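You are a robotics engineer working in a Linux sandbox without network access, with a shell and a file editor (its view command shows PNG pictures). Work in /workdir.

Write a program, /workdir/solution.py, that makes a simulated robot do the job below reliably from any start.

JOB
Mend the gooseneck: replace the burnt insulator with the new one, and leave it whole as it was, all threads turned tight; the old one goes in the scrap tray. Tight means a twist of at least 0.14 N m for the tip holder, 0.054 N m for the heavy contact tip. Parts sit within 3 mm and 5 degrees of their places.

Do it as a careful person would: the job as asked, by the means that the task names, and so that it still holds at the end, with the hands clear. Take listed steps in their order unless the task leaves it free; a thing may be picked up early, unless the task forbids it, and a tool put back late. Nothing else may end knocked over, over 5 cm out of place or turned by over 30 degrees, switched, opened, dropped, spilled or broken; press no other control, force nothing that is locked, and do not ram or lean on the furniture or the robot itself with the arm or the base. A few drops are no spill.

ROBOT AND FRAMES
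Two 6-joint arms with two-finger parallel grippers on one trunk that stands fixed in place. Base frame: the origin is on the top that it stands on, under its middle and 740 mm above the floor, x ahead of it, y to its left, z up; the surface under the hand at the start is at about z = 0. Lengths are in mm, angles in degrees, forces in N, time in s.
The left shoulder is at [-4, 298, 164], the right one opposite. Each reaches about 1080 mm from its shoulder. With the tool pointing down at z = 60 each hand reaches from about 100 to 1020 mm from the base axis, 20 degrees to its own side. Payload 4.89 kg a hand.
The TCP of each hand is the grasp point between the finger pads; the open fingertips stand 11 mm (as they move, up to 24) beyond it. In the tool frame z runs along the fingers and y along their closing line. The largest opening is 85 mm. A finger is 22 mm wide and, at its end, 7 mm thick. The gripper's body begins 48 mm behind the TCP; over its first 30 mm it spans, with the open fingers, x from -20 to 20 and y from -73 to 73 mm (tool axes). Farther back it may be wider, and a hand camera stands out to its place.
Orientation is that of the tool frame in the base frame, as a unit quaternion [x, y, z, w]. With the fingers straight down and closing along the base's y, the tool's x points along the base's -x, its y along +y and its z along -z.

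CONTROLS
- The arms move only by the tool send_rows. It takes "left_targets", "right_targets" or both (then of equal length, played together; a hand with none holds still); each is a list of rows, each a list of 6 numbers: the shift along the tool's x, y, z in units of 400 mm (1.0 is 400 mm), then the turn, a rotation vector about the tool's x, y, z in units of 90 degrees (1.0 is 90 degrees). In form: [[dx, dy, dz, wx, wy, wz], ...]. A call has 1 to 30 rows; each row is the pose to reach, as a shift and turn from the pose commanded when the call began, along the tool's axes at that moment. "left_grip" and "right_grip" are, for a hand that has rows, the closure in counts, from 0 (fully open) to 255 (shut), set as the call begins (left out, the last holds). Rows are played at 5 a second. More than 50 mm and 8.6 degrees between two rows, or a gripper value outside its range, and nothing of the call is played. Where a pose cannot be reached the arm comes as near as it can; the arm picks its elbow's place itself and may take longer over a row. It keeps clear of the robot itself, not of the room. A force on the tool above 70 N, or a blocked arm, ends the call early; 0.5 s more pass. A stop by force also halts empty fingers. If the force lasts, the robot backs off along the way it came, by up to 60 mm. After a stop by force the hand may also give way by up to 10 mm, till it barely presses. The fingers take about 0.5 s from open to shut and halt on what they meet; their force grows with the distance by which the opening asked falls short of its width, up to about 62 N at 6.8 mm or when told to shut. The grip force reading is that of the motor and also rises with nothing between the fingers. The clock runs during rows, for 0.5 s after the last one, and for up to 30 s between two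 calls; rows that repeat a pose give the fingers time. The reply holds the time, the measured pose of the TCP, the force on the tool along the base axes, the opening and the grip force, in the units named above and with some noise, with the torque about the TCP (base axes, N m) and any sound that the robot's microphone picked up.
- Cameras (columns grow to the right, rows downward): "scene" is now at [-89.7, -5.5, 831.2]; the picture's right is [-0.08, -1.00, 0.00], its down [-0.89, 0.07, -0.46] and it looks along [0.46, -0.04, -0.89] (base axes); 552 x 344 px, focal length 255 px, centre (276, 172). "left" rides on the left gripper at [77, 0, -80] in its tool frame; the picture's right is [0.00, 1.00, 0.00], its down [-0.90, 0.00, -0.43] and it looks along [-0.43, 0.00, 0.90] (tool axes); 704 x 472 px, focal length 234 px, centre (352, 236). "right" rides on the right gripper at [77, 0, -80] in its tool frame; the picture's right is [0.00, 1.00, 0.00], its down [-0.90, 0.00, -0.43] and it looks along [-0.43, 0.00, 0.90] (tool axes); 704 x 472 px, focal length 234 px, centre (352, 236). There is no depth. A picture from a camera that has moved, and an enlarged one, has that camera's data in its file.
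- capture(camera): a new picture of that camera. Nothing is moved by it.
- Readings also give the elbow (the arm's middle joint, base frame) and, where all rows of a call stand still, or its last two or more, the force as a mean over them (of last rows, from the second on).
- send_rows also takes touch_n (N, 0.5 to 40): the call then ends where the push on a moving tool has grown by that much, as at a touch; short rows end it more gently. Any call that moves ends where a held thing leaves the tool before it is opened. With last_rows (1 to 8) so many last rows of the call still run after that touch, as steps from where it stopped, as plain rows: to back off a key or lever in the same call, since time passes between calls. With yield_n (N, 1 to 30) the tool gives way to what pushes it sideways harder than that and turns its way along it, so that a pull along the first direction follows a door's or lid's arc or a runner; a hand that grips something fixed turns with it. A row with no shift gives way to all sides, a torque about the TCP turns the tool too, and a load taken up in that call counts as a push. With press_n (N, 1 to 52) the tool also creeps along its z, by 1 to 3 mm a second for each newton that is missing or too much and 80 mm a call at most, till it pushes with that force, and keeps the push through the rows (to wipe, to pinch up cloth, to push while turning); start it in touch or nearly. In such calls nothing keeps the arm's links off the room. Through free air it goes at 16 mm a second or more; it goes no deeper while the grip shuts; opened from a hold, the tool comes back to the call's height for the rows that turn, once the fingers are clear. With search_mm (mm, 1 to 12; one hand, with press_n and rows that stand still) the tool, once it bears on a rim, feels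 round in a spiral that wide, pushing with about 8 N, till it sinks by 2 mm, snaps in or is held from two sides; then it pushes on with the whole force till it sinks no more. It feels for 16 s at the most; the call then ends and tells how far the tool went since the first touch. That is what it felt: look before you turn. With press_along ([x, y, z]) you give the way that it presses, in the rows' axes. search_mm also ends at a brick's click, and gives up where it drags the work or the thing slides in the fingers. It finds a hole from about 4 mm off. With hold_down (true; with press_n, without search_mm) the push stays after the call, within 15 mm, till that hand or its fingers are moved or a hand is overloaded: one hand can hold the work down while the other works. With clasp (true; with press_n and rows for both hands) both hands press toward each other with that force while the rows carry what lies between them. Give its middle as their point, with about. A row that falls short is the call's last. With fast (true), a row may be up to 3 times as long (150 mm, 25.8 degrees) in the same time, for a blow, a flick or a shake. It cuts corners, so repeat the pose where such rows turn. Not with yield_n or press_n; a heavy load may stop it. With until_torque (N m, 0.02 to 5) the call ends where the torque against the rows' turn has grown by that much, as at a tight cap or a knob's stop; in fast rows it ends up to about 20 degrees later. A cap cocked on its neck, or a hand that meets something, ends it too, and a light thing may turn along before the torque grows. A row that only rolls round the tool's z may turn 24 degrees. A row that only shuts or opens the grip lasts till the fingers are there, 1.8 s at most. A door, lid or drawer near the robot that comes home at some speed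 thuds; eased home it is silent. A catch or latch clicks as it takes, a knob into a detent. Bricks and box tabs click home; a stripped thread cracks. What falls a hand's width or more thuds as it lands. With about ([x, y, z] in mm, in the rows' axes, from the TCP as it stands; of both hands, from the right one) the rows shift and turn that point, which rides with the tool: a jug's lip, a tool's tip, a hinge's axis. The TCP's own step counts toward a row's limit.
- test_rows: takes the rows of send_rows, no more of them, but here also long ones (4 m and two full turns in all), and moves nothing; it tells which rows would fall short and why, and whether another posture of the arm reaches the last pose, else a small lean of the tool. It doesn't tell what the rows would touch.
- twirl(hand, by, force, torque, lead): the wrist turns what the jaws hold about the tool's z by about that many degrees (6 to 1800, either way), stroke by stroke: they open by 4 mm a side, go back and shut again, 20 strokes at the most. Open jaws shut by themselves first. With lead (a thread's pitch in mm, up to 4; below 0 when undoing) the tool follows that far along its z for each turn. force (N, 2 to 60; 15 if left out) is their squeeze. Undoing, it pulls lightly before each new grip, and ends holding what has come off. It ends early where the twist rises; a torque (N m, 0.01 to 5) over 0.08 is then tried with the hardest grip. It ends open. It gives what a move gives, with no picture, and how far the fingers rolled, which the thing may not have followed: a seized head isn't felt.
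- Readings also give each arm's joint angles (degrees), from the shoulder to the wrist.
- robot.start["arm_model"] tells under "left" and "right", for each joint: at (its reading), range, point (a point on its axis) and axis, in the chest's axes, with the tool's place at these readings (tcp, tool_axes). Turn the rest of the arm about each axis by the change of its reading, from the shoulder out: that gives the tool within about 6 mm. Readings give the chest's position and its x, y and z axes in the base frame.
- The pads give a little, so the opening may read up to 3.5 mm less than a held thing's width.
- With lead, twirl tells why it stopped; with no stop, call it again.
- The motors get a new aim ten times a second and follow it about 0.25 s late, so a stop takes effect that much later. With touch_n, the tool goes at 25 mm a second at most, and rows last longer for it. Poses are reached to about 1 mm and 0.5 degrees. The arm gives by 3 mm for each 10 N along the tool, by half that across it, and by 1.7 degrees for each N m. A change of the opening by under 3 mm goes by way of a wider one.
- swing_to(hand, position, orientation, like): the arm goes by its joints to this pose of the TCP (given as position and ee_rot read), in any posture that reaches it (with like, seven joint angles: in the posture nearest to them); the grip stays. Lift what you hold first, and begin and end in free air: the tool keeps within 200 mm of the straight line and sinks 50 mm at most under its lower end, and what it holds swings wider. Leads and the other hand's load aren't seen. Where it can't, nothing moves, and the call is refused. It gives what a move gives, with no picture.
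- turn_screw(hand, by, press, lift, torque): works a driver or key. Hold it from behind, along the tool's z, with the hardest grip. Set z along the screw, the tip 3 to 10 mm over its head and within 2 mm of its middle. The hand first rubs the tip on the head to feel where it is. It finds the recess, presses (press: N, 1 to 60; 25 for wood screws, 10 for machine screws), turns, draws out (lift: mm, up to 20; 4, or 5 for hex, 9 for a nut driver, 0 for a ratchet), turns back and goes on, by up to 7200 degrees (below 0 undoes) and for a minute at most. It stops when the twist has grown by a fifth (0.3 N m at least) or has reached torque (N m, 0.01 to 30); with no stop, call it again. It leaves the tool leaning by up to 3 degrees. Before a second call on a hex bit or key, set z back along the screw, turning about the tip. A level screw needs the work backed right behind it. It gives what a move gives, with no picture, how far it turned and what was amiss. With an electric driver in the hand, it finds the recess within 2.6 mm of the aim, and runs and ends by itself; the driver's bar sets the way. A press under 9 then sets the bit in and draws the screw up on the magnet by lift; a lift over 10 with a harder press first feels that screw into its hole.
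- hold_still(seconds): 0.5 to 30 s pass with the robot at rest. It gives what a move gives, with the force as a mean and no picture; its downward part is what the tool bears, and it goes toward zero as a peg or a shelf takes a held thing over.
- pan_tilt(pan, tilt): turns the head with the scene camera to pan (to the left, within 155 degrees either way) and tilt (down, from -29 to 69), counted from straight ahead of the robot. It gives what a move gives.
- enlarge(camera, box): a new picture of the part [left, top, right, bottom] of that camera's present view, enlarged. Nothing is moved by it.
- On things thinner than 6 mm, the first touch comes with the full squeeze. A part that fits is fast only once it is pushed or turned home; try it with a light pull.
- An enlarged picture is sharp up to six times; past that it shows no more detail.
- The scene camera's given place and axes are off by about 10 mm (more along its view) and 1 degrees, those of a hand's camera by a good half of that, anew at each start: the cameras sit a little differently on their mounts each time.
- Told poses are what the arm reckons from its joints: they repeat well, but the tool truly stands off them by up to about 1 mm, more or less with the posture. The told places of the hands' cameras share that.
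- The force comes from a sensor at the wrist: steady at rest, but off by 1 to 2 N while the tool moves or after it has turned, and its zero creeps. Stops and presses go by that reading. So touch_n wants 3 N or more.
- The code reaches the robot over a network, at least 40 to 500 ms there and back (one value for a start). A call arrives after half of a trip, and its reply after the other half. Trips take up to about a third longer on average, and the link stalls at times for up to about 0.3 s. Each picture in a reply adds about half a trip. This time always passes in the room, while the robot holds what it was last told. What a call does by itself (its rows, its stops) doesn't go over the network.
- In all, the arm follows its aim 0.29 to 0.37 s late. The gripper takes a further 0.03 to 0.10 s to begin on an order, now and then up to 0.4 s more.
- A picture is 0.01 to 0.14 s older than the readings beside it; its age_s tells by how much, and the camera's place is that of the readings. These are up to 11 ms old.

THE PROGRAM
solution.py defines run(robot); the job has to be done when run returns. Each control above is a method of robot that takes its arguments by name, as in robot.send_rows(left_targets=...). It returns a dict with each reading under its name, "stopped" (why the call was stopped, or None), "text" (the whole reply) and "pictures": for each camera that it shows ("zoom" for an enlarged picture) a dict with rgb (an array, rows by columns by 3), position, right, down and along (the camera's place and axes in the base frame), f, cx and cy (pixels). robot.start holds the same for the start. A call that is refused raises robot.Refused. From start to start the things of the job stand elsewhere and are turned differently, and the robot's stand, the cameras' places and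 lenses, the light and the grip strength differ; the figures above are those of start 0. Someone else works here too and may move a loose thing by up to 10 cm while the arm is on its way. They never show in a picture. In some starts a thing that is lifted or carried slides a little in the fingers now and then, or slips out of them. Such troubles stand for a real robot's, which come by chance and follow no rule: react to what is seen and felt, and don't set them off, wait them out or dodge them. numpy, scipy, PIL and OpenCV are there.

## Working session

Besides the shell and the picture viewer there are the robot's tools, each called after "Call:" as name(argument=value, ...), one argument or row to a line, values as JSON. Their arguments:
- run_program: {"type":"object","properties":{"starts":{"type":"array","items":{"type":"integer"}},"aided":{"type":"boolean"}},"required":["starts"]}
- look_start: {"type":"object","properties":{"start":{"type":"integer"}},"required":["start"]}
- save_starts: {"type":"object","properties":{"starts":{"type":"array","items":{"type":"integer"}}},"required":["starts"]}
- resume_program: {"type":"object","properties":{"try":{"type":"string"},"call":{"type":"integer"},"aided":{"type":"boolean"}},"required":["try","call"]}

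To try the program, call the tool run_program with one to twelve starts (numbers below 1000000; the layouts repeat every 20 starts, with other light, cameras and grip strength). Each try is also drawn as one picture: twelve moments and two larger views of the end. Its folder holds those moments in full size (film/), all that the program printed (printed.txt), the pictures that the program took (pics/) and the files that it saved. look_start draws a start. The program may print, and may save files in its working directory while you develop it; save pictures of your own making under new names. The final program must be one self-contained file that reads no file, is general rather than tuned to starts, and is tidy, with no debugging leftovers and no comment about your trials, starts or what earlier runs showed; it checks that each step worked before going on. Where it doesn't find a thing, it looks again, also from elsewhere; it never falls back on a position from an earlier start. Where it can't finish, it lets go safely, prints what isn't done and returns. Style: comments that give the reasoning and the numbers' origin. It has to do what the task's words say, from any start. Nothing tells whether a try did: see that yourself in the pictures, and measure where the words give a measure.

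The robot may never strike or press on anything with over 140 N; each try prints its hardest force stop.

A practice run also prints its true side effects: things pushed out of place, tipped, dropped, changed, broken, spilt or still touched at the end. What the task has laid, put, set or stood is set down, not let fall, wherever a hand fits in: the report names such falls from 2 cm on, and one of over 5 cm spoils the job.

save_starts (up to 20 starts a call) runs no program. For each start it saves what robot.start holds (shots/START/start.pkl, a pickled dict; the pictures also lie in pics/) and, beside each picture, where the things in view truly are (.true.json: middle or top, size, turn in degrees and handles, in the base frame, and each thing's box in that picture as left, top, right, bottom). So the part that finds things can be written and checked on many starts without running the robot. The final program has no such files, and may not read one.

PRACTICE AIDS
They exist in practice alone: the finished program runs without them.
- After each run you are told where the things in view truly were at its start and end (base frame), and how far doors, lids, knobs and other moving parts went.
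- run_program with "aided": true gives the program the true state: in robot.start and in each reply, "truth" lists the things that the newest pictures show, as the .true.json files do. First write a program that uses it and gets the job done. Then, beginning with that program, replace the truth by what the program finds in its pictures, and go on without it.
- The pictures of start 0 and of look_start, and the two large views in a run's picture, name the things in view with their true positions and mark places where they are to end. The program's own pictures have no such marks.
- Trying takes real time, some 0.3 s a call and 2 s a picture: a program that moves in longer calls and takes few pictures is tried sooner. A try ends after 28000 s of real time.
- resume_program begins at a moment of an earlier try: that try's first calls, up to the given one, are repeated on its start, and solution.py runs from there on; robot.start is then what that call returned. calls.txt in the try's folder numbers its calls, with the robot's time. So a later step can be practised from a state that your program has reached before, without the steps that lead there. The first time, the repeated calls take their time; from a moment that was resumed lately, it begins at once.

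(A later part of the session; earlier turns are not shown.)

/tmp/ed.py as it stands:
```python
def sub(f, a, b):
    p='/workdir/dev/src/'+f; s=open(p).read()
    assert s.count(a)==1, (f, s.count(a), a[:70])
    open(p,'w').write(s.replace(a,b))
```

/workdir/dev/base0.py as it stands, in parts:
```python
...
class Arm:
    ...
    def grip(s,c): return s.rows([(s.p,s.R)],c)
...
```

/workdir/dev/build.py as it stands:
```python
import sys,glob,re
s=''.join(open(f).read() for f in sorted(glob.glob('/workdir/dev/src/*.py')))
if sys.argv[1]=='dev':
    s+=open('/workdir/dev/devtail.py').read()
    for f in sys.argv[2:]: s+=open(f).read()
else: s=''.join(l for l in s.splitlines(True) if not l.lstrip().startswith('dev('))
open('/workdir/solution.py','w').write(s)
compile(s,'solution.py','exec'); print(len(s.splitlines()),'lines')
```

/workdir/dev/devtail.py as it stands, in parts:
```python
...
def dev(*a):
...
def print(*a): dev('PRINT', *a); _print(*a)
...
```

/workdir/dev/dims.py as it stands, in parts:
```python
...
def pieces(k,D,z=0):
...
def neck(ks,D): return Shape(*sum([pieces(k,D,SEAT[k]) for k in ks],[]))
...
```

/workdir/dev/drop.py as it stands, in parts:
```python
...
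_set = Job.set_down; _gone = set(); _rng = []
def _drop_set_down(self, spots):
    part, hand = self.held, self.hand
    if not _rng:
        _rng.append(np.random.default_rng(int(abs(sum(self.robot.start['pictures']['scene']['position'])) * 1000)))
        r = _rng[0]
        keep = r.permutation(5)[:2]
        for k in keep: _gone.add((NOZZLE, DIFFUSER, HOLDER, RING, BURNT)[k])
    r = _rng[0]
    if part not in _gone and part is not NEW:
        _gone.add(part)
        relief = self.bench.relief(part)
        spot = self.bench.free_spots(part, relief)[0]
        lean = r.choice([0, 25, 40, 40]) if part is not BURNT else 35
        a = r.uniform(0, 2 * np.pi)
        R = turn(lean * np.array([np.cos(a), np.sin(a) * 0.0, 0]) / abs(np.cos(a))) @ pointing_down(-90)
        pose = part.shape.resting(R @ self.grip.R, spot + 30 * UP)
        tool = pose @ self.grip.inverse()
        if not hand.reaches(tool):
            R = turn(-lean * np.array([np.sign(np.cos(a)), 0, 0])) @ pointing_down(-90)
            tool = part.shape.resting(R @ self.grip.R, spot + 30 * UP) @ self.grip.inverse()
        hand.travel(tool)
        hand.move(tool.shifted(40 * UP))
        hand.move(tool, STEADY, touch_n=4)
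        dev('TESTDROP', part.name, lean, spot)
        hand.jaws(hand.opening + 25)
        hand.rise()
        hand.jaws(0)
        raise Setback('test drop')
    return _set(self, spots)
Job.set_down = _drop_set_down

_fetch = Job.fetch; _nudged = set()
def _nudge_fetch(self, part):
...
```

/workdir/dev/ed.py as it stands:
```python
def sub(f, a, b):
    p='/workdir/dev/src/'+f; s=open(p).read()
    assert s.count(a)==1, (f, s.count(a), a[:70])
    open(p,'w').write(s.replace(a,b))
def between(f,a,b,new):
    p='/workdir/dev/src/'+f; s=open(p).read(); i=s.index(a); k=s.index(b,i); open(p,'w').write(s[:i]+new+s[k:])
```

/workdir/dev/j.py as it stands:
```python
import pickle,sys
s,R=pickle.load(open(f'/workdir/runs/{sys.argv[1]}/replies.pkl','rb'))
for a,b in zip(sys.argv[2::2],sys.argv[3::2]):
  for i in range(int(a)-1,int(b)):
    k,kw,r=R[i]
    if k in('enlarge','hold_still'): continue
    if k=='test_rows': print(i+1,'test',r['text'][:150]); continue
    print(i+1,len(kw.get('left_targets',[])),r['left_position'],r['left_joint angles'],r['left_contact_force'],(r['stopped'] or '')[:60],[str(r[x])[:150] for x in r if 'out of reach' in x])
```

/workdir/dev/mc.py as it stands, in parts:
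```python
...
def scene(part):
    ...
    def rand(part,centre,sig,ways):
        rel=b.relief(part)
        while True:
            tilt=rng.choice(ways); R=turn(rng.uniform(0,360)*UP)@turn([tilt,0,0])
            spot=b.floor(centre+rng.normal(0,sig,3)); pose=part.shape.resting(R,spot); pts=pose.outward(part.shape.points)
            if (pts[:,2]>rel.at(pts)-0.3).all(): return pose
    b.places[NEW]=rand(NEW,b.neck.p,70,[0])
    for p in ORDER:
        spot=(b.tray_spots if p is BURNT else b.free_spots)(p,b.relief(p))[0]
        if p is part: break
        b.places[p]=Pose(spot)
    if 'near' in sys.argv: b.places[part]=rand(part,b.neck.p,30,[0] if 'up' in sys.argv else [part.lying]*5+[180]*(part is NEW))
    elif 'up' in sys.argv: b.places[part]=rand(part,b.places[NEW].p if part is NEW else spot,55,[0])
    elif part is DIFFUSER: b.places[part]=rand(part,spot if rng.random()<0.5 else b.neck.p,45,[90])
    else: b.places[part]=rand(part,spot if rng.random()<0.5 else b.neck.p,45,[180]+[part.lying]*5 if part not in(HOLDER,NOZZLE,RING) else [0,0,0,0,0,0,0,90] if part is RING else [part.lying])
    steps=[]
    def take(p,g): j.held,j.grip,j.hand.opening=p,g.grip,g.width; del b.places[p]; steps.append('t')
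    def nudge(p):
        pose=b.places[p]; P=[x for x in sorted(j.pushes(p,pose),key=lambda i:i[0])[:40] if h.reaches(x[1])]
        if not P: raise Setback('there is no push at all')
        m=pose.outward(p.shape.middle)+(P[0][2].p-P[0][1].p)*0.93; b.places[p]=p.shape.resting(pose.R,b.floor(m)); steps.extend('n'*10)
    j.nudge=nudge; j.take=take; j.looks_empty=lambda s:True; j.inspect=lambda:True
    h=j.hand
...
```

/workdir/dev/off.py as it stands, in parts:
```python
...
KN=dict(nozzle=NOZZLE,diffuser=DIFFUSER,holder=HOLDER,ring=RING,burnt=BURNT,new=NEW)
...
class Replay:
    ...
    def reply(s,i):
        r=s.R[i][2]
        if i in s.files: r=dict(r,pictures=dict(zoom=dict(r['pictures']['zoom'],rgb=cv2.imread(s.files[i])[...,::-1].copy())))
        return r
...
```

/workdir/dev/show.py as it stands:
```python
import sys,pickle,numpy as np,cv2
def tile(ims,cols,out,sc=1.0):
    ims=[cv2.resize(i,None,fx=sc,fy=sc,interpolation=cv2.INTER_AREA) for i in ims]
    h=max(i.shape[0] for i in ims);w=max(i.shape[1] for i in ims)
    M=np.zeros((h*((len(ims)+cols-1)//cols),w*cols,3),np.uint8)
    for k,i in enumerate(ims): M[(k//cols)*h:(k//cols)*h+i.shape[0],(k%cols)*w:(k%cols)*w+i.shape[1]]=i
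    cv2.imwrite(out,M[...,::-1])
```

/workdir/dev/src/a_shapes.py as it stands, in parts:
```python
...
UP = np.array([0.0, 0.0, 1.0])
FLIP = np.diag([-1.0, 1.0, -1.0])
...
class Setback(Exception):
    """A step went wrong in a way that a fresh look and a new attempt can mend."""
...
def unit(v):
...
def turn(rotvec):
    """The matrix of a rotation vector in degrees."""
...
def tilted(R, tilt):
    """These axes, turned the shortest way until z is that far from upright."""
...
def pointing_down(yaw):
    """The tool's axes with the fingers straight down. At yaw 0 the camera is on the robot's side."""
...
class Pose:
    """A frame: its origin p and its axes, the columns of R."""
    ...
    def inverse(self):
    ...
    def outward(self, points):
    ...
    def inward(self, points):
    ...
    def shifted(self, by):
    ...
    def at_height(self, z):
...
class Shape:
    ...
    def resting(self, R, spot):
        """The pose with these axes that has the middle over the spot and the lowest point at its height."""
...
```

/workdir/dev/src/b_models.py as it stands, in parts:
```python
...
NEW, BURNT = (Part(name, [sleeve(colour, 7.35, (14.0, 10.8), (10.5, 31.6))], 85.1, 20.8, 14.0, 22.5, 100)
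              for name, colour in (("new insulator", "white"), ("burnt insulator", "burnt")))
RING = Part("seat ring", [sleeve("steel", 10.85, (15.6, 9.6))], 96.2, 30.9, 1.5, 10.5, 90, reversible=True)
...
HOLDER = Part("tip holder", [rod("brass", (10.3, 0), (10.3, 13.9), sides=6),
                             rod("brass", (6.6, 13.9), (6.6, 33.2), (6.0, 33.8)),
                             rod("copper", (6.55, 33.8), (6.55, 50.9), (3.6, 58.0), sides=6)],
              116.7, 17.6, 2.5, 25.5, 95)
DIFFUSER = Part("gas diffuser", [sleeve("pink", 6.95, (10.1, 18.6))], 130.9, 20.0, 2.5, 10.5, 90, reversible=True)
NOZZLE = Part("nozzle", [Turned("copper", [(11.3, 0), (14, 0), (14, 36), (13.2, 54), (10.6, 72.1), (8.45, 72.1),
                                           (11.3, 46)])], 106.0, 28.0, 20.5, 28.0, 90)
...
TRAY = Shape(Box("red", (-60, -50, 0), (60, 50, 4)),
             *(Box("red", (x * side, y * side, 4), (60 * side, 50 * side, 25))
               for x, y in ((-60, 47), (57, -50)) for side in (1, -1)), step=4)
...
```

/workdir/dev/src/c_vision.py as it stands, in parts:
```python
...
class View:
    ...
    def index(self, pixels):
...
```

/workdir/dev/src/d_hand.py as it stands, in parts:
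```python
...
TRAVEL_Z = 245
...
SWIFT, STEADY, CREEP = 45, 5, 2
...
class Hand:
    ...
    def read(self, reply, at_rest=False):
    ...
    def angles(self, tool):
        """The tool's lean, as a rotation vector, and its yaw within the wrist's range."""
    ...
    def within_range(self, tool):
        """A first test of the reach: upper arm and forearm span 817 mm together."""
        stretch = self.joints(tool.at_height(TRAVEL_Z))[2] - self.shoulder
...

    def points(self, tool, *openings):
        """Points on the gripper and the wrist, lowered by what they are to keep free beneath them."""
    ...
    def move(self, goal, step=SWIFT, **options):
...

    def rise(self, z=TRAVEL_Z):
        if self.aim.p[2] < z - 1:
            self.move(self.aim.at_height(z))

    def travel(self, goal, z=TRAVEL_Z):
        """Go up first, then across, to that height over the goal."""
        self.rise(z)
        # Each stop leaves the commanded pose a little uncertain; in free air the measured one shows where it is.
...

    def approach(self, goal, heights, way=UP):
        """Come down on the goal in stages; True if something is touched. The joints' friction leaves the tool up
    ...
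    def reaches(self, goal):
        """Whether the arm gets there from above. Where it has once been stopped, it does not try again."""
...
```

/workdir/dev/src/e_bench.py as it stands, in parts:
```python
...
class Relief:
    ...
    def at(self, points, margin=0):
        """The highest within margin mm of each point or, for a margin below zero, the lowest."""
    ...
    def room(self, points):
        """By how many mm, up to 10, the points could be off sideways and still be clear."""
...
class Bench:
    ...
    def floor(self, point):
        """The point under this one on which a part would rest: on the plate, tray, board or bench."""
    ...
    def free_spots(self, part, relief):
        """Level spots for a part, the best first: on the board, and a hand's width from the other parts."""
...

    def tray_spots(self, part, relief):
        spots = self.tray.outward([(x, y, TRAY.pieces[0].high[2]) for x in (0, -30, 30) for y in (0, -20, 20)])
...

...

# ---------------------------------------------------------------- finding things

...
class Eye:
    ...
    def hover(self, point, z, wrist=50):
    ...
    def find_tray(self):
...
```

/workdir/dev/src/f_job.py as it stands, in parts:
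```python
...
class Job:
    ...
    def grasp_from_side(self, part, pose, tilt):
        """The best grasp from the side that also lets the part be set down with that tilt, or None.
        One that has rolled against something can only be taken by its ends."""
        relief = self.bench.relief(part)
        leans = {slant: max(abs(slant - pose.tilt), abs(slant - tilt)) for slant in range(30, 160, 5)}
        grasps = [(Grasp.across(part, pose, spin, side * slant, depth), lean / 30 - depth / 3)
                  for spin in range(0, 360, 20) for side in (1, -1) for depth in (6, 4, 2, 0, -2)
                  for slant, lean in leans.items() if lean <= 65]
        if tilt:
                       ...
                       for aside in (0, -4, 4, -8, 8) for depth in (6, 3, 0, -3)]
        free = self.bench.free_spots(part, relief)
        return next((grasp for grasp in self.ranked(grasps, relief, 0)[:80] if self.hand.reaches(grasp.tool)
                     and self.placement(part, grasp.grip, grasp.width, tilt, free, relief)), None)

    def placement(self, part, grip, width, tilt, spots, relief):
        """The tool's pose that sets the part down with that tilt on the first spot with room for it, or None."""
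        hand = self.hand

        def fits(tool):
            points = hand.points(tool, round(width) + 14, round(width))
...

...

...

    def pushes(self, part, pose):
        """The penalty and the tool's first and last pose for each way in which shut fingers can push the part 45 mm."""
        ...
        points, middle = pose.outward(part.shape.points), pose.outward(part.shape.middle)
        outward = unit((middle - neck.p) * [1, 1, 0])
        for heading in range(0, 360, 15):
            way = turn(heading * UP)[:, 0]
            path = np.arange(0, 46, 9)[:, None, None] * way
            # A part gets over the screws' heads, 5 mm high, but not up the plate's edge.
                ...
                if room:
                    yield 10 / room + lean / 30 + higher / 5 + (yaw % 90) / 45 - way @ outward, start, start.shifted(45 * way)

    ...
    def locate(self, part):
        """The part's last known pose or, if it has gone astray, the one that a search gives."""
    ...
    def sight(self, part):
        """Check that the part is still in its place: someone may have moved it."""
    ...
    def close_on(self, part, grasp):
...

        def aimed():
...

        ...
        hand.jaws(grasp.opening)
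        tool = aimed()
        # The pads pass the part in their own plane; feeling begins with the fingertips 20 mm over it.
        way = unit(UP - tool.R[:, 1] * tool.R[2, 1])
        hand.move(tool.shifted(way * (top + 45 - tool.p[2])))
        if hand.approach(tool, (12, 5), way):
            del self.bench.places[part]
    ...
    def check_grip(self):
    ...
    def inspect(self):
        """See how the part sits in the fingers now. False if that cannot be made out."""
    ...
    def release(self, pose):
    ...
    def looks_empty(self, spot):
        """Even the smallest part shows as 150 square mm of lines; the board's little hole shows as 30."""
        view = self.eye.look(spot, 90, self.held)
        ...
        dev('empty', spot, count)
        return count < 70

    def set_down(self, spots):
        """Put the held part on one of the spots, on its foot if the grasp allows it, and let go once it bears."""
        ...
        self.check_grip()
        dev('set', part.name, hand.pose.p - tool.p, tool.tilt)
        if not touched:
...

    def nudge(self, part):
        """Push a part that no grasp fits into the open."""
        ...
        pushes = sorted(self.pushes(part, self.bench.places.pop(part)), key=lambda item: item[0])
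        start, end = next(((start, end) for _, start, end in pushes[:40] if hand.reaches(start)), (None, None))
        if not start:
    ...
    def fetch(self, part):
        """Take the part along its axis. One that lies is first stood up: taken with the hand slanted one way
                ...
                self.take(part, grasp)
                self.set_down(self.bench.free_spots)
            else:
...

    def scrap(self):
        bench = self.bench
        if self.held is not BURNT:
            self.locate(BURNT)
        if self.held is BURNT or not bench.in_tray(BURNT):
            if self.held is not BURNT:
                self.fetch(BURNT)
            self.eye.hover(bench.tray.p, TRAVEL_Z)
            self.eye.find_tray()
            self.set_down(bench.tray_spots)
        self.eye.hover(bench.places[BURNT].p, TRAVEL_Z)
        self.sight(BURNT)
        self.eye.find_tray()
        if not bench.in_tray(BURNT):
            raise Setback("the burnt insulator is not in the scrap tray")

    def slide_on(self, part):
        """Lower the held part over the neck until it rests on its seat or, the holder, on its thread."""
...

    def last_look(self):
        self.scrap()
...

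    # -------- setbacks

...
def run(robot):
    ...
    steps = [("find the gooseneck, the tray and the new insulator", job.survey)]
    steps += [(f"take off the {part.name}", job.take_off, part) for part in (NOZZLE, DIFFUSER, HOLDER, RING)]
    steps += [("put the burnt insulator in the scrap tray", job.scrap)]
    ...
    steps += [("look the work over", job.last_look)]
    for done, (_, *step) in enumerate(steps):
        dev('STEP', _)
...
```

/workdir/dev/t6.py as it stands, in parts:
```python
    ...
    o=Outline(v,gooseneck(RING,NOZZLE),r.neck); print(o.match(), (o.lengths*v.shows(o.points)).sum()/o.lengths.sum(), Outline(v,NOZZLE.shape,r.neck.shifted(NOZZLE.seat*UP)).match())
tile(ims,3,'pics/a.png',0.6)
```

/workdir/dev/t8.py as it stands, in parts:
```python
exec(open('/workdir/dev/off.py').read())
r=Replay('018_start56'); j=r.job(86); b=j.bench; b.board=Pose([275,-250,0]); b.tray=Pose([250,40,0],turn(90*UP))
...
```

View /workdir/runs/020_start42/film.png

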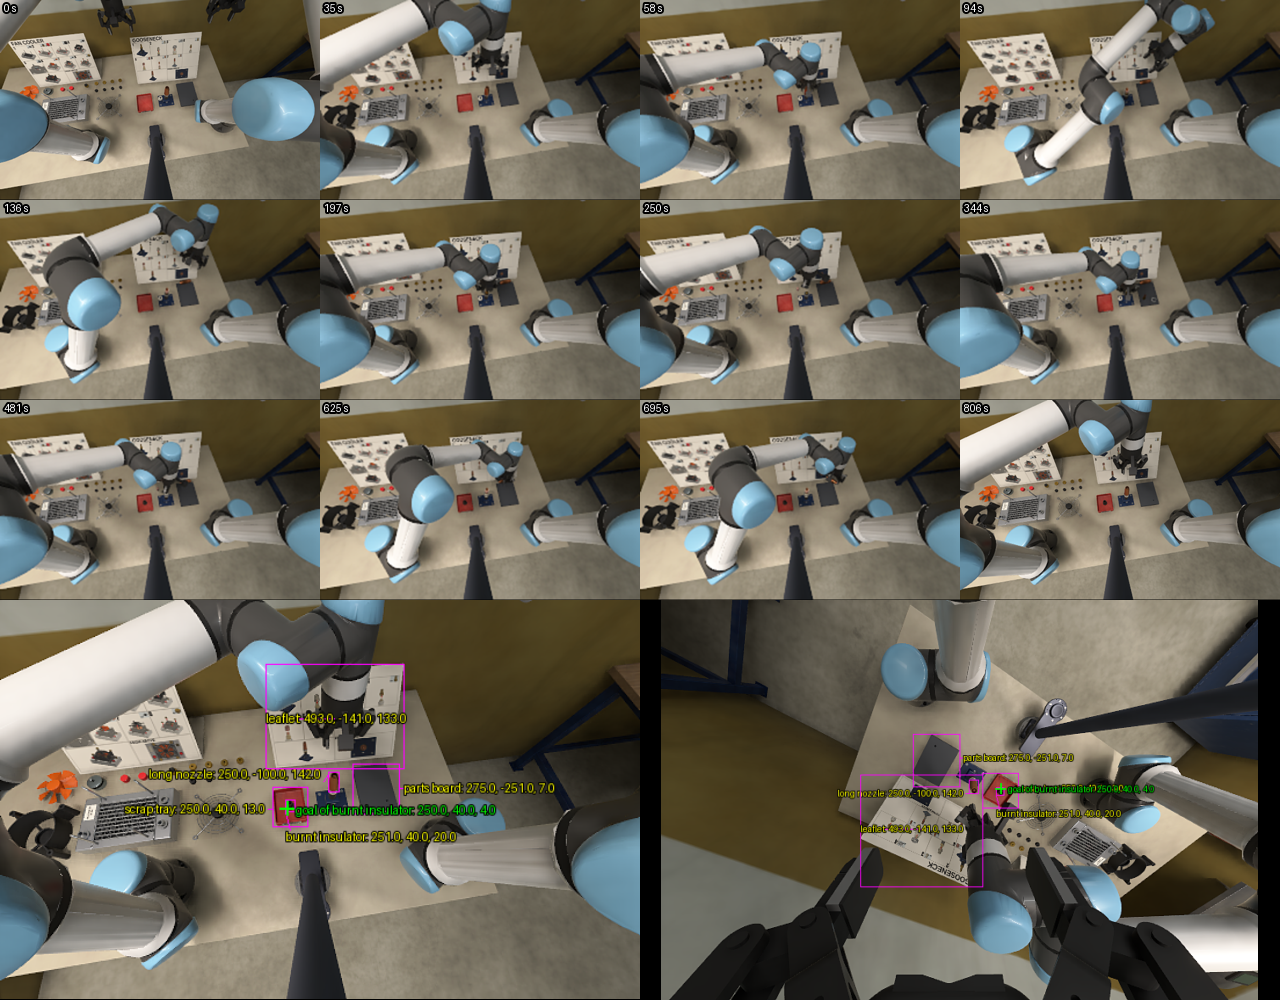

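```bash
cd /workdir; grep -h "\] empty" runs/01[5-9]*/log.txt runs/02*/log.txt | awk '{print $NF}' | sort -n | awk '{a[NR]=$1} END{print NR, a[int(NR*.5)], a[int(NR*.9)], a[int(NR*.97)], a[NR-2],a[NR-1],a[NR]}'; grep -h "\] set " runs/01[5-9]*/log.txt runs/02*/log.txt | sed -E 's/.*\[ *([-0-9.]+) +([-0-9.]+) +([-0-9.]+) *\].*/\3/' | sort -n | awk '{a[NR]=$1} END{print NR,a[1],a[2],a[NR-2],a[NR-1],a[NR]}'
python - <<'EOF'
exec(open('/workdir/dev/ed.py').read())
f='d_hand.py'
sub(f,'''        """Go up first, then across, to that height over the goal."""
        self.rise(z)''','''        """Go up until clear of the work, then on to that height over the goal."""
        self.rise()''')
sub(f,"""    def rise(self, z=TRAVEL_Z):
        if self.aim.p[2] < z - 1:
            self.move(self.aim.at_height(z))""","""    def rise(self):
        if self.aim.p[2] < TRAVEL_Z - 3:
            self.move(self.aim.at_height(TRAVEL_Z))""")
sub(f,"upper arm and forearm span 817 mm together.","upper arm and forearm span 817 mm, and the elbow is to stay a little bent.")
sub(f,"< 817","< 812")
f='f_job.py'
between(f,"    def set_down(self, spots):","    def nudge(",'''    def lower(self, tool, tilt, spot):
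        """Lower the held part on the spot and let go once it bears. False if it does not come down as it should."""
        hand, part = self.hand, self.held
        if tool.tilt < 179:
            hand.travel(tool)
        # From this height not even a part that has slid to the fingertips would touch.
        hand.move(tool.shifted(max(part.shape.height - part.bite + 5, 30) * UP), 25)
        seen = self.inspect()
        pose = part.shape.resting(tilted(tool.R @ self.grip.R, tilt), spot)
        tool = pose @ self.grip.inverse()
        early = hand.approach(tool, (5,))
        # Feeling goes on 16 mm deeper, in case the board has been taken away.
        touched = early or hand.move(tool.shifted(-16 * UP), CREEP, touch_n=3)
        self.check_grip()
        dev('set', part.name, hand.pose.p - tool.p, tool.tilt, early)
        if not touched or (early and seen):
            return False
        self.release(pose.shifted((hand.pose.p - tool.p) * [1, 1, 0]))
        return True

    def set_down(self):
        """Put the held part on the best spot that proves free, on its foot if the grasp allows it."""
        hand, part = self.hand, self.held
        if part is BURNT:
            self.eye.hover(self.bench.tray.p, TRAVEL_Z)
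            self.eye.find_tray()
        relief = self.bench.relief(part)
        spots = self.bench.spots(part, relief)
        for tilt in (0, part.lying):
            while tool := self.placement(part, self.grip, hand.opening, tilt, spots, relief):
                spot = self.bench.floor((tool @ self.grip).outward(part.shape.middle))
                hand.travel(Pose(spot, pointing_down(hand.angles(tool)[1])))
                self.check_grip()
                if self.looks_empty(spot) and self.lower(tool, tilt, spot):
                    return
                spots = [other for other in spots if np.linalg.norm(other - spot) > 45]
        raise Setback(f"there is no room to set the {part.name} down")

''')
p='/workdir/dev/src/'+f; s=open(p).read().replace("self.set_down(self.bench.free_spots)","self.set_down()").replace("free = self.bench.free_spots(part, relief)","spots = self.bench.spots(part, relief)").replace("grasp.width, tilt, free, relief","grasp.width, tilt, spots, relief"); open(p,'w').write(s)
between(f,"    def scrap(self):","    def slide_on(","")
between(f,"    def last_look(self):","    # -------- setbacks",'''    def scrap(self):
        """See that the burnt insulator is in the tray, and take it there if it is not."""
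        bench, eye = self.bench, self.eye
        self.locate(BURNT)
        if not self.held and not bench.in_tray(BURNT):
            self.fetch(BURNT)
        if self.held:
            self.set_down()
        eye.hover(bench.places[BURNT].p, TRAVEL_Z)
        self.sight(BURNT)
        eye.find_tray()
        if not bench.in_tray(BURNT):
            raise Setback("the burnt insulator is not in the scrap tray")
        eye.hover(bench.neck.p, eye.FAR_Z)

''')
sub(f,"""        self.locate(BURNT)
        if not self.held and not bench.in_tray(BURNT):""","""        if not self.held and not bench.in_tray(self.locate(BURNT)):""")
sub(f,"""        self.sight(BURNT)
        eye.find_tray()
        if not bench.in_tray(BURNT):""","""        pose = self.sight(BURNT)
        eye.find_tray()
        if not bench.in_tray(pose):""")
between(f,"""    steps += [(f"take off""","    for done,",'''    steps += [(f"take off the {part.name}", job.take_off, part) for part in (NOZZLE, DIFFUSER, HOLDER, RING, BURNT)]
    steps += [(f"put on the {part.name}", job.put_on, part) for part in (NEW, RING, HOLDER)]
    steps += [("tighten the contact tip", job.tighten_tip)]
    steps += [(f"put on the {part.name}", job.put_on, part) for part in (DIFFUSER, NOZZLE)]
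    steps += [("see that the burnt insulator is in the scrap tray", job.scrap)]
''')
sub(f,"""        tool = aimed()
        # The pads pass the part in their own plane; feeling begins with the fingertips 20 mm over it.
        way = unit(UP - tool.R[:, 1] * tool.R[2, 1])
        hand.move(tool.shifted(way * (top + 45 - tool.p[2])))
        if hand.approach(tool, (12, 5), way):""","""        # The pads pass the part in their own plane; looking and feeling begin with the fingertips 20 mm over it.
        tool = grasp.tool
        way = unit(UP - tool.R[:, 1] * tool.R[2, 1])
        hand.move(tool.shifted(way * (top + 45 - tool.p[2])))
        if hand.approach(aimed(), (12, 5), way):""")
sub(f,"""        start, end = next(((start, end) for _, start, end in pushes[:40] if hand.reaches(start)), (None, None))""","""        start, end = next((push for _, *push in pushes[:40] if all(map(hand.reaches, push))), (None, None))""")
sub(f,"""        outward = unit((middle - neck.p) * [1, 1, 0])
""","""        outward = unit((middle - neck.p) * [1, 1, 0])
        # It may roll on, so it is best sent toward this arm's side.
        best_way = outward + unit(hand.shoulder - middle)
""")
sub(f,"""                    yield 10 / room + lean / 30 + higher / 5 + (yaw % 90) / 45 - way @ outward, start, start.shifted(45 * way)""","""                    penalty = 10 / room + lean / 30 + higher / 5 + yaw % 90 / 45 - way @ best_way
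                    yield penalty, start, start.shifted(45 * way)""")
f='e_bench.py'
between(f,"    def tray_spots(","# ---------------------------------------------------------------- finding",'''    def spots(self, part, relief):
        """Where to put a part. The burnt insulator goes in the tray, and waits on the bench only if that is full."""
        inside = self.tray.outward([(x, y, TRAY.pieces[0].high[2]) for x in (0, -30, 30) for y in (0, -20, 20)])
        first = [spot for spot in inside if part is BURNT and relief.at(spot, int(part.shape.radius)) < spot[2] + 1]
        return first + self.free_spots(part, relief)

    def in_tray(self, pose):
        x, y, z = self.tray.inward(pose.outward(BURNT.shape.middle))
        return abs(x) < 50 and abs(y) < 40 and z < 25


''')
EOF
grep -n "rise(\|free_spots\|tray_spots\|in_tray" dev/src/*.py; sed -n '/def close_on/,/def take(/p' dev/src/f_job.py
```

```text
162 0 0 57 64 76 84
152 -0.81 -0.67 2.32 3.76 5.16
dev/src/d_hand.py:116:    def rise(self):
dev/src/d_hand.py:122:        self.rise()
dev/src/e_bench.py:66:    def free_spots(self, part, relief):
dev/src/e_bench.py:89:        return first + self.free_spots(part, relief)
dev/src/e_bench.py:91:    def in_tray(self, pose):
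dev/src/f_job.py:206:        hand.rise()
dev/src/f_job.py:225:        hand.rise()
dev/src/f_job.py:289:        hand.rise()
dev/src/f_job.py:463:        hand.rise()
dev/src/f_job.py:468:        if not self.held and not bench.in_tray(self.locate(BURNT)):
dev/src/f_job.py:475:        if not bench.in_tray(pose):
dev/src/f_job.py:491:        hand.rise()
    def close_on(self, part, grasp):
        hand, planned = self.hand, self.bench.places[part]

        def aimed():
            pose = self.sight(part)
            if part.six_sided or 40 < pose.tilt < 150:
                return pose @ grasp.grip.inverse()
            return grasp.tool.shifted(pose.outward(part.shape.middle) - planned.outward(part.shape.middle))

        top = planned.outward(part.shape.points)[:, 2].max()
        hand.travel(grasp.tool, max(TRAVEL_Z, top + 45))
        hand.jaws(grasp.opening)
        # The pads pass the part in their own plane; looking and feeling begin with the fingertips 20 mm over it.
        tool = grasp.tool
        way = unit(UP - tool.R[:, 1] * tool.R[2, 1])
        hand.move(tool.shifted(way * (top + 45 - tool.p[2])))
        if hand.approach(aimed(), (12, 5), way):
            del self.bench.places[part]
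            raise Setback(f"the fingers met something on the way to the {part.name}")
        tool = aimed()
        hand.move(tool.shifted(hand.aim.p - hand.pose.p), STEADY)
        hand.jaws(0)
        pose = self.bench.places.pop(part)
        dev('closed', part.name, hand.opening, hand.pose.p - tool.p, hand.wrist(tool), grasp.grip.axis, 180 - tool.tilt, grasp.opening, grasp.grip.p)
        if not grasp.width - 3.5 < hand.opening < grasp.opening - 5:
            raise Setback(f"the fingers missed the {part.name}")
        # Closing centres the part between the pads and lays it flat against them.
        x, _, z = hand.pose.inward(pose.p)
        self.grip = Pose([x, grasp.grip.p[1], z], grasp.grip.R)

    def take(self, part, grasp):
```

```bash
cd /workdir; python - <<'EOF'
exec(open('/workdir/dev/ed.py').read())
f='f_job.py'
sub(f,"""        hand, planned = self.hand, self.bench.places[part]
""","""        hand = self.hand
        planned = self.bench.places[part] = grasp.tool @ grasp.grip
""")
EOF
grep "\] empty" runs/01[5-9]*/log.txt runs/02*/log.txt | awk '$NF>25' ; grep -B1 -E "\] set .* [1-9]\.[0-9]* *\] " runs/01[5-9]*/log.txt runs/02*/log.txt | cut -c1-200
```

```text
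runs/015_start0/log.txt:[137 229s] empty [ 270.07 -280.02   13.  ] 63
runs/015_start19/log.txt:[137 202s] empty [ 220.24 -280.01   13.  ] 52
runs/015_start5/log.txt:[137 193s] empty [ 270.05 -230.09   13.  ] 57
runs/016_start17/log.txt:[171 276s] empty [ 220.96 -280.28   13.  ] 64
runs/016_start19/log.txt:[165 239s] empty [340.2   19.97   0.  ] 84
runs/016_start19/log.txt:[169 241s] empty [340.2   79.97   0.  ] 37
runs/016_start5/log.txt:[139 196s] empty [ 269.98 -229.97   13.  ] 60
runs/017_start39/log.txt:[165 251s] empty [340.69  29.95   0.  ] 76
runs/018_start40/log.txt:[247 401s] empty [ 270.24 -279.69   13.  ] 56
runs/018_start40/log.txt:[322 499s] empty [ 270.24 -279.69   13.  ] 50
runs/020_start49/log.txt:[111 148s] empty [390.04 -60.33   0.  ] 31
runs/017_start32/log.txt-[304 372s] in_hand new insulator 0.79 0.84 [ 0.15 -0.06  0.2  59.62] [ 0.5  -0.05  0.38 58.78]   T[219.0, -40.0, 46.0] 1
runs/017_start32/log.txt:[306 376s] set new insulator [ 0.27 -0.62  3.76] 120.38
--
runs/017_start33/log.txt-[88 116s] in_hand gas diffuser 0.76 0.76 [-0.25  0.01 -0.12  0.06] [-0.5   0.02  0.12  0.28]   T[331.0, -220.0, 52.0] 0
runs/017_start33/log.txt:[90 121s] set gas diffuser [ 0.87 -0.56  1.02] 179.94
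--
runs/017_start39/log.txt-[172 258s] in_hand seat ring 0.16 0.79 [-0.39 -0.02 -0.26  0.09] [-0.33  0.03 -2.74  0.72]   T[339.0, 90.0, 38.0] 0
runs/017_start39/log.txt:[174 263s] set seat ring [-0.26  0.18  1.71] 179.28
--
runs/017_start39/log.txt-[312 404s] in_hand new insulator 0.85 0.83 [ 0.07 -0.04  0.24 59.92] [-0.11 -0.03  0.45 59.94]   T[169.0, -40.0, 46.0] 0
runs/017_start39/log.txt:[313 407s] set new insulator [-0.6   0.2   5.16] 120.07
--
runs/018_start45/log.txt-[145 199s] in_hand gas diffuser 0.66 0.81 [-0.    0.02  0.08 75.03] [ 2.03  0.02 -2.29 74.34]   T[281.0, -200.0, 53.0] 89
runs/018_start45/log.txt:[147 203s] set gas diffuser [ 1.08 -0.44  2.32] 164.33
--
runs/018_start45/log.txt-[204 250s] in_hand gas diffuser 0.81 0.85 [ 0.12  0.03  0.23 64.99] [-0.61  0.04  1.17 65.11]   T[221.0, 10.0, 38.0] 180
runs/018_start45/log.txt:[206 254s] set gas diffuser [ 0.61 -0.73  1.21] 115.02
--
runs/020_start44/log.txt-[404 624s] in_hand tip holder 0.87 0.86 [ 0.16 -0.22  0.53 59.67] [-1.41 -0.1   2.19 60.39]   T[169.0, -90.0, 76.0] 0
runs/020_start44/log.txt:[406 630s] set tip holder [0.21 0.71 1.91] 120.32
```

```bash
cd /workdir; python dev/calls.py 017_start39 308 316 "new insulator" | cut -c1-200;  python dev/calls.py 017_start32 301 309 "new insulator" | cut -c1-200; python dev/j.py 017_start39 313 313; python dev/j.py 017_start32 306 306; python - <<'EOF'
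exec(open('/workdir/dev/off.py').read())
ims=[]
for run,n in (('017_start39',165),('016_start17',171),('017_start39',312),('017_start32',304)):
    r=Replay(run); ims.append(r.reply(n-1)['pictures']['zoom']['rgb'])
tile(ims,2,'pics/a.png',0.7)
print(Replay('017_start39').R[312][2]['text'])
EOF
```

```text
308 enlar 0 {}         ([175.0, -35.0, 218.0], 60, -32.0) 
309 send_ 8 {} 400.5 [184.1, -26.2, 244.9] [-1.8, 0.0, -3.2] -0.07 20.8 48.2   
310 send_ 8 {} 403.0 [184.2, -25.7, 64.3] [-1.4, -0.4, -2.2] -0.13 20.8 47.7   
311 hold_ 0 {} 404.2 [184.0, -25.7, 64.5] [-1.4, 0.1, -2.6] -0.09 20.8 47.7   
312 enlar 0 {}         ([169.0, -40.0, 46.0], 0, -19.0) 
313 send_ 5 {'ch_n': 4} 407.2 [184.0, -25.9, 39.6] [-1.2, -0.2, 1.7] 0.12 20.8 48.1 row 5 (left hand): the force on the tool changed by as much as was asked; the c  
314 send_ 1 {'grip': 156} 408.5 [184.1, -25.9, 39.6] [-0.7, -0.3, 0.7] 0.03 33.5 0.0   
315 send_ 2 {} 409.7 [184.0, -25.7, 60.0] [-0.4, 0.3, -0.8] 0.07 33.5 0.1   
316 send_ 5 {} 411.6 [183.9, -25.4, 245.9] [0.1, -0.2, -0.6] -0.05 33.5 0.0   
301 send_ 8 {} 368.8 [233.4, -26.6, 245.4] [-0.1, -0.8, -1.0] -0.18 20.0 53.2   
302 send_ 8 {} 371.2 [233.2, -26.4, 65.3] [-0.1, -0.2, 0.1] -0.12 20.0 53.5   
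303 hold_ 0 {} 372.4 [232.7, -26.8, 65.4] [0.1, -0.4, 0.1] -0.16 20.0 54.2   
304 enlar 0 {}         ([219.0, -40.0, 46.0], 1, -62.0) 
305 send_ 5 {'ch_n': 4} 375.1 [233.0, -27.2, 40.8] [-0.3, -0.1, -0.3] 0.02 20.0 54.1   
306 send_ 11 {'ch_n': 3} 376.4 [233.5, -27.2, 39.0] [0.1, 0.1, 0.5] -0.01 20.0 53.9 row 3 (left hand): the force on the tool changed by as much as was asked; the c  
307 send_ 1 {'grip': 159} 377.6 [233.4, -27.2, 39.1] [0.0, 0.0, -0.3] -0.01 31.9 0.1   
308 send_ 2 {} 378.8 [232.6, -26.7, 58.9] [0.1, 0.2, -1.1] -0.02 31.9 0.1   
309 send_ 5 {} 380.6 [232.1, -26.7, 245.8] [-0.3, 0.4, -0.7] 0.05 31.9 0.2   
313 5 [184.0, -25.9, 39.6] [28.2, 18.8, 0.0, 138.0, 130.4, 34.1, 58.8] [-1.2, -0.2, 1.7] stopped in row 5 (left hand): the force on the tool changed  []
306 11 [233.5, -27.2, 39.0] [25.2, 21.1, 0.0, 131.9, 123.2, 35.7, 54.9] [0.1, 0.1, 0.5] stopped in row 3 (left hand): the force on the tool changed  []
time: 407.2
left_position: [184.0, -25.9, 39.6]
left_ee_rot: [-0.33, 0.801, -0.191, -0.46]
left_contact_force: [-1.2, -0.2, 1.7]
left_moment: [0.13, -0.24, 0.12]
left_gripper_width: 20.8
left_gripper_force: 48.1
left_joint angles: [28.2, 18.8, 0.0, 138.0, 130.4, 34.1, 58.8]
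left_elbow: [178.1, 348.9, 566.0]
right_position: [130.2, -230.4, 699.9]
right_ee_rot: [-0.26, 0.965, 0.0, -0.001]
right_contact_force: [1.6, -0.8, 1.2]
right_moment: [0.11, 0.21, 0.0]
right_gripper_width: 85.2
right_gripper_force: 0.0
right_joint angles: [28.1, -12.9, 0.0, 34.7, 21.8, 90.0, -2.1]
right_elbow: [-26.9, -458.0, 578.0]
left joints allow a turn about the tool's z of: [230.0, -110.0]
chest position: [0.0, 0.1, 164.0]
chest axes: [[1.0, 0.0, 0.0], [0.0, 1.0, 0.0], [0.0, 0.0, 1.0]]
head pan, tilt: [-1.1, 65.3]
stopped in row 5 (left hand): the force on the tool changed by as much as was asked; the commanded pose now lies on the row's line, as far along as the tool got
```

View /workdir/pics/a.png

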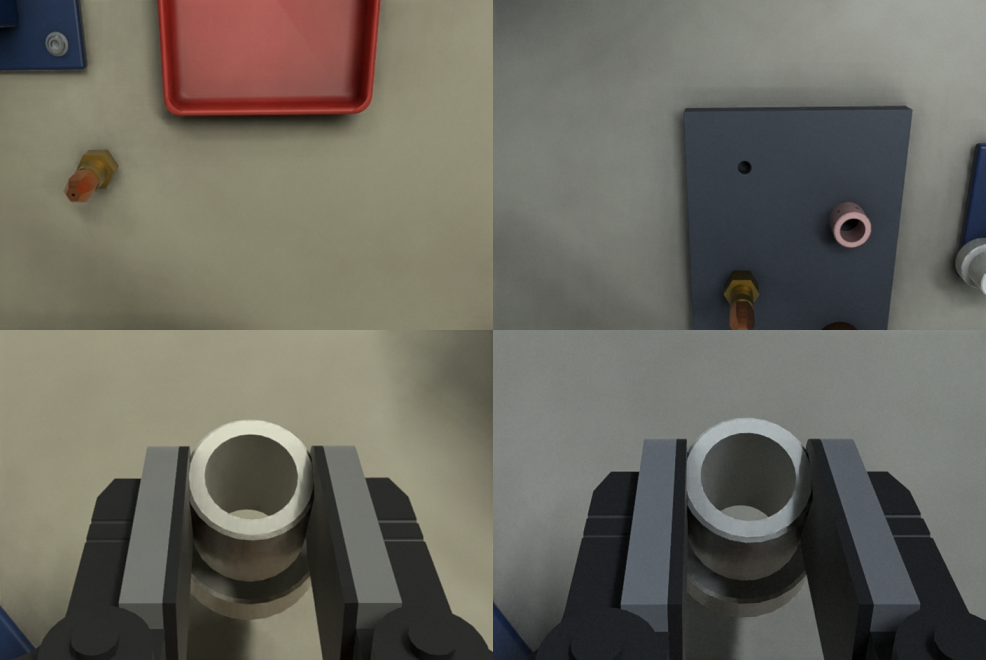

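```bash
cd /workdir; python - <<'EOF'
exec(open('/workdir/dev/ed.py').read())
f='f_job.py'
sub(f,"""        early = hand.approach(tool, (5,))
""","""        hand.approach(tool, (5,))
""")
sub(f,"touched = early or hand.move","touched = hand.move")
sub(f,", tool.tilt, early)",", tool.tilt)")
sub(f,"if not touched or (early and seen):","if not touched or (seen and hand.pose.p[2] > tool.p[2] + 8):")
sub(f,"the board's little hole shows as 30.","the board's little hole shows as 60.")
sub(f,"return count < 70","return count < 90")
s=open('/workdir/dev/drop.py').read()
s=s.replace("def _drop_set_down(self, spots)","def _drop_set_down(self)").replace("return _set(self, spots)","return _set(self)")
a=s.index("        lean = r.choice"); b=s.index("        hand.travel(tool)")
s=s[:a]+'''        for _ in range(200):
            lean = r.choice([10, 25, 40])
            R = turn(turn(r.uniform(0, 360) * UP)[:, 0] * lean) @ pointing_down(r.uniform(-150, 0))
            tool = part.shape.resting(R @ self.grip.R, spot + 25 * UP) @ self.grip.inverse()
            if hand.within_range(tool) and relief.room(hand.points(tool, 60)) == 10 and hand.reaches(tool): break
'''+s[b:]
s=s[:s.index("_fetch = Job.fetch")]
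open('/workdir/dev/drop.py','w').write(s)
s=open('/workdir/dev/mc.py').read()
s=s.replace("(b.tray_spots if p is BURNT else b.free_spots)","b.spots").replace("j.looks_empty=","j.eye.find_tray=lambda:0; j.looks_empty=")
open('/workdir/dev/mc.py','w').write(s)
EOF
timeout 300 python dev/mc.py 5 2 v; python dev/build.py dev dev/drop.py
```

```text
nozzle {3: 2} 7.0s 33.5
gas diffuser {2: 2} 3.6s 79.0
tip holder {3: 1, 2: 1} 3.8s 8.5
seat ring {1: 2} 1.7s 1.0
   [ 250. -150.] [-98. 144.  16.] [-0. -0. -1.] 40  insulator would 
burnt insulator {'fail': 1, 3: 1} 52.1s 246.5
new insulator {3: 2} 9.1s 58.5
1655 lines
```

```bash
cd /workdir; cat > dev/t9.py <<'EOF'
import sys; sys.argv=['x','5','0']
exec(open('/workdir/dev/mc.py').read().split("for part in [KN")[0])
for it in range(6):
    j,steps=scene(BURNT); b=j.bench
    pose=BURNT.shape.resting(FLIP,b.neck.p+[-98,144,0]); b.places[BURNT]=pose
    print(b.neck.p,{p.name[:6]:(q.p-b.neck.p)[:2].round() for p,q in b.places.items()})
    rk=j.ranked; pl=j.placement; st=collections.Counter()
    def ranked(*a): x=rk(*a); st['ranked']+=len(x); return x
    def placement(*a): x=pl(*a); st['pl',bool(x)]+=1; return x
    j.ranked,j.placement=ranked,placement; calls[0]=0
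    g=j.grasp_from_side(BURNT,pose,100); print(bool(g),st,calls)
EOF
python dev/t9.py
```

```text
[ 300. -150.    0.] {'nozzle': array([  80., -150.]), 'gas di': array([ -30., -180.]), 'tip ho': array([ 90., -40.]), 'seat r': array([90., 40.]), 'burnt ': array([-98., 144.]), 'new in': array([  14., -121.])}
False Counter({'ranked': 648, ('pl', False): 71}) [80]
[ 300. -100.    0.] {'nozzle': array([  80., -120.]), 'gas di': array([  10., -120.]), 'tip ho': array([ -30., -180.]), 'seat r': array([  50., -180.]), 'burnt ': array([-98., 144.]), 'new in': array([-139.,  -16.])}
False Counter({'ranked': 641, ('pl', False): 71}) [80]
[ 300. -150.    0.] {'nozzle': array([  80., -160.]), 'gas di': array([   0., -130.]), 'tip ho': array([90., 40.]), 'seat r': array([ 90., 110.]), 'burnt ': array([-98., 144.]), 'new in': array([ 63., -91.])}
False Counter({'ranked': 648, ('pl', False): 71}) [80]
[ 250. -100.    0.] {'nozzle': array([  80., -120.]), 'gas di': array([  10., -120.]), 'tip ho': array([ -30., -180.]), 'seat r': array([  50., -180.]), 'burnt ': array([-98., 144.]), 'new in': array([ -88., -129.])}
False Counter({'ranked': 648, ('pl', False): 54}) [80]
[300. -50.   0.] {'nozzle': array([  80., -120.]), 'gas di': array([  10., -120.]), 'tip ho': array([ -30., -180.]), 'seat r': array([  50., -180.]), 'burnt ': array([-98., 144.]), 'new in': array([ 75., -23.])}
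False Counter({'ranked': 656, ('pl', False): 71}) [80]
[ 300. -150.    0.] {'nozzle': array([  80., -120.]), 'gas di': array([  10., -120.]), 'tip ho': array([ -30., -180.]), 'seat r': array([  50., -180.]), 'burnt ': array([-98., 144.]), 'new in': array([35., 17.])}
False Counter({'ranked': 648, ('pl', False): 71}) [80]
```

```bash
cd /workdir; python - <<'EOF'
exec(open('/workdir/dev/ed.py').read())
f='f_job.py'
sub(f,'''can only be taken by its ends."""
''','''can only be taken by its ends."""
        def clears_floor(grasp):
            rested = part.shape.resting(tilted(FLIP @ grasp.grip.R, tilt), self.bench.neck.p)
            return self.hand.points(rested @ grasp.grip.inverse(), grasp.width)[:, 2].min() > -0.5

''')
sub(f,"""        return next((grasp for grasp in self.ranked(grasps, relief, 0)[:80] if self.hand.reaches(grasp.tool)
""","""        best = itertools.islice(filter(clears_floor, self.ranked(grasps, relief, 0)), 80)
        return next((grasp for grasp in best if self.hand.reaches(grasp.tool)
""")
EOF
python dev/t9.py | grep -v nozzle; (timeout 450 python dev/mc.py 6 12 v nozzle holder burnt > /tmp/m1.txt &  timeout 450 python dev/mc.py 7 14 v  new diffuser > /tmp/m2.txt; wait); cat /tmp/m1.txt /tmp/m2.txt;  python dev/build.py dev dev/drop.py
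```

```text
True Counter({'ranked': 648, ('pl', True): 1}) [3]
True Counter({'ranked': 641, ('pl', True): 1}) [3]
True Counter({'ranked': 648, ('pl', True): 1}) [3]
True Counter({'ranked': 648, ('pl', True): 1}) [20]
True Counter({'ranked': 656, ('pl', True): 1}) [3]
True Counter({'ranked': 648, ('pl', True): 1}) [5]
nozzle {2: 6, 3: 6} 4.1s 31.916666666666668
tip holder {3: 9, 2: 3} 6.6s 33.25
   [ 250. -150.] [20. 98. 20.] [ 0. -0. -1.] 10 no push at all
burnt insulator {3: 9, 2: 1, 'fail': 1, 13: 1} 10.1s 18.416666666666668
new insulator {3: 14} 9.0s 67.42857142857143
   [ 250. -150.] [36. -9. 18.] [0.88 0.48 0.  ] 10 no push at all
gas diffuser {2: 3, 3: 9, 13: 1, 'fail': 1} 8.4s 62.357142857142854
1660 lines
```

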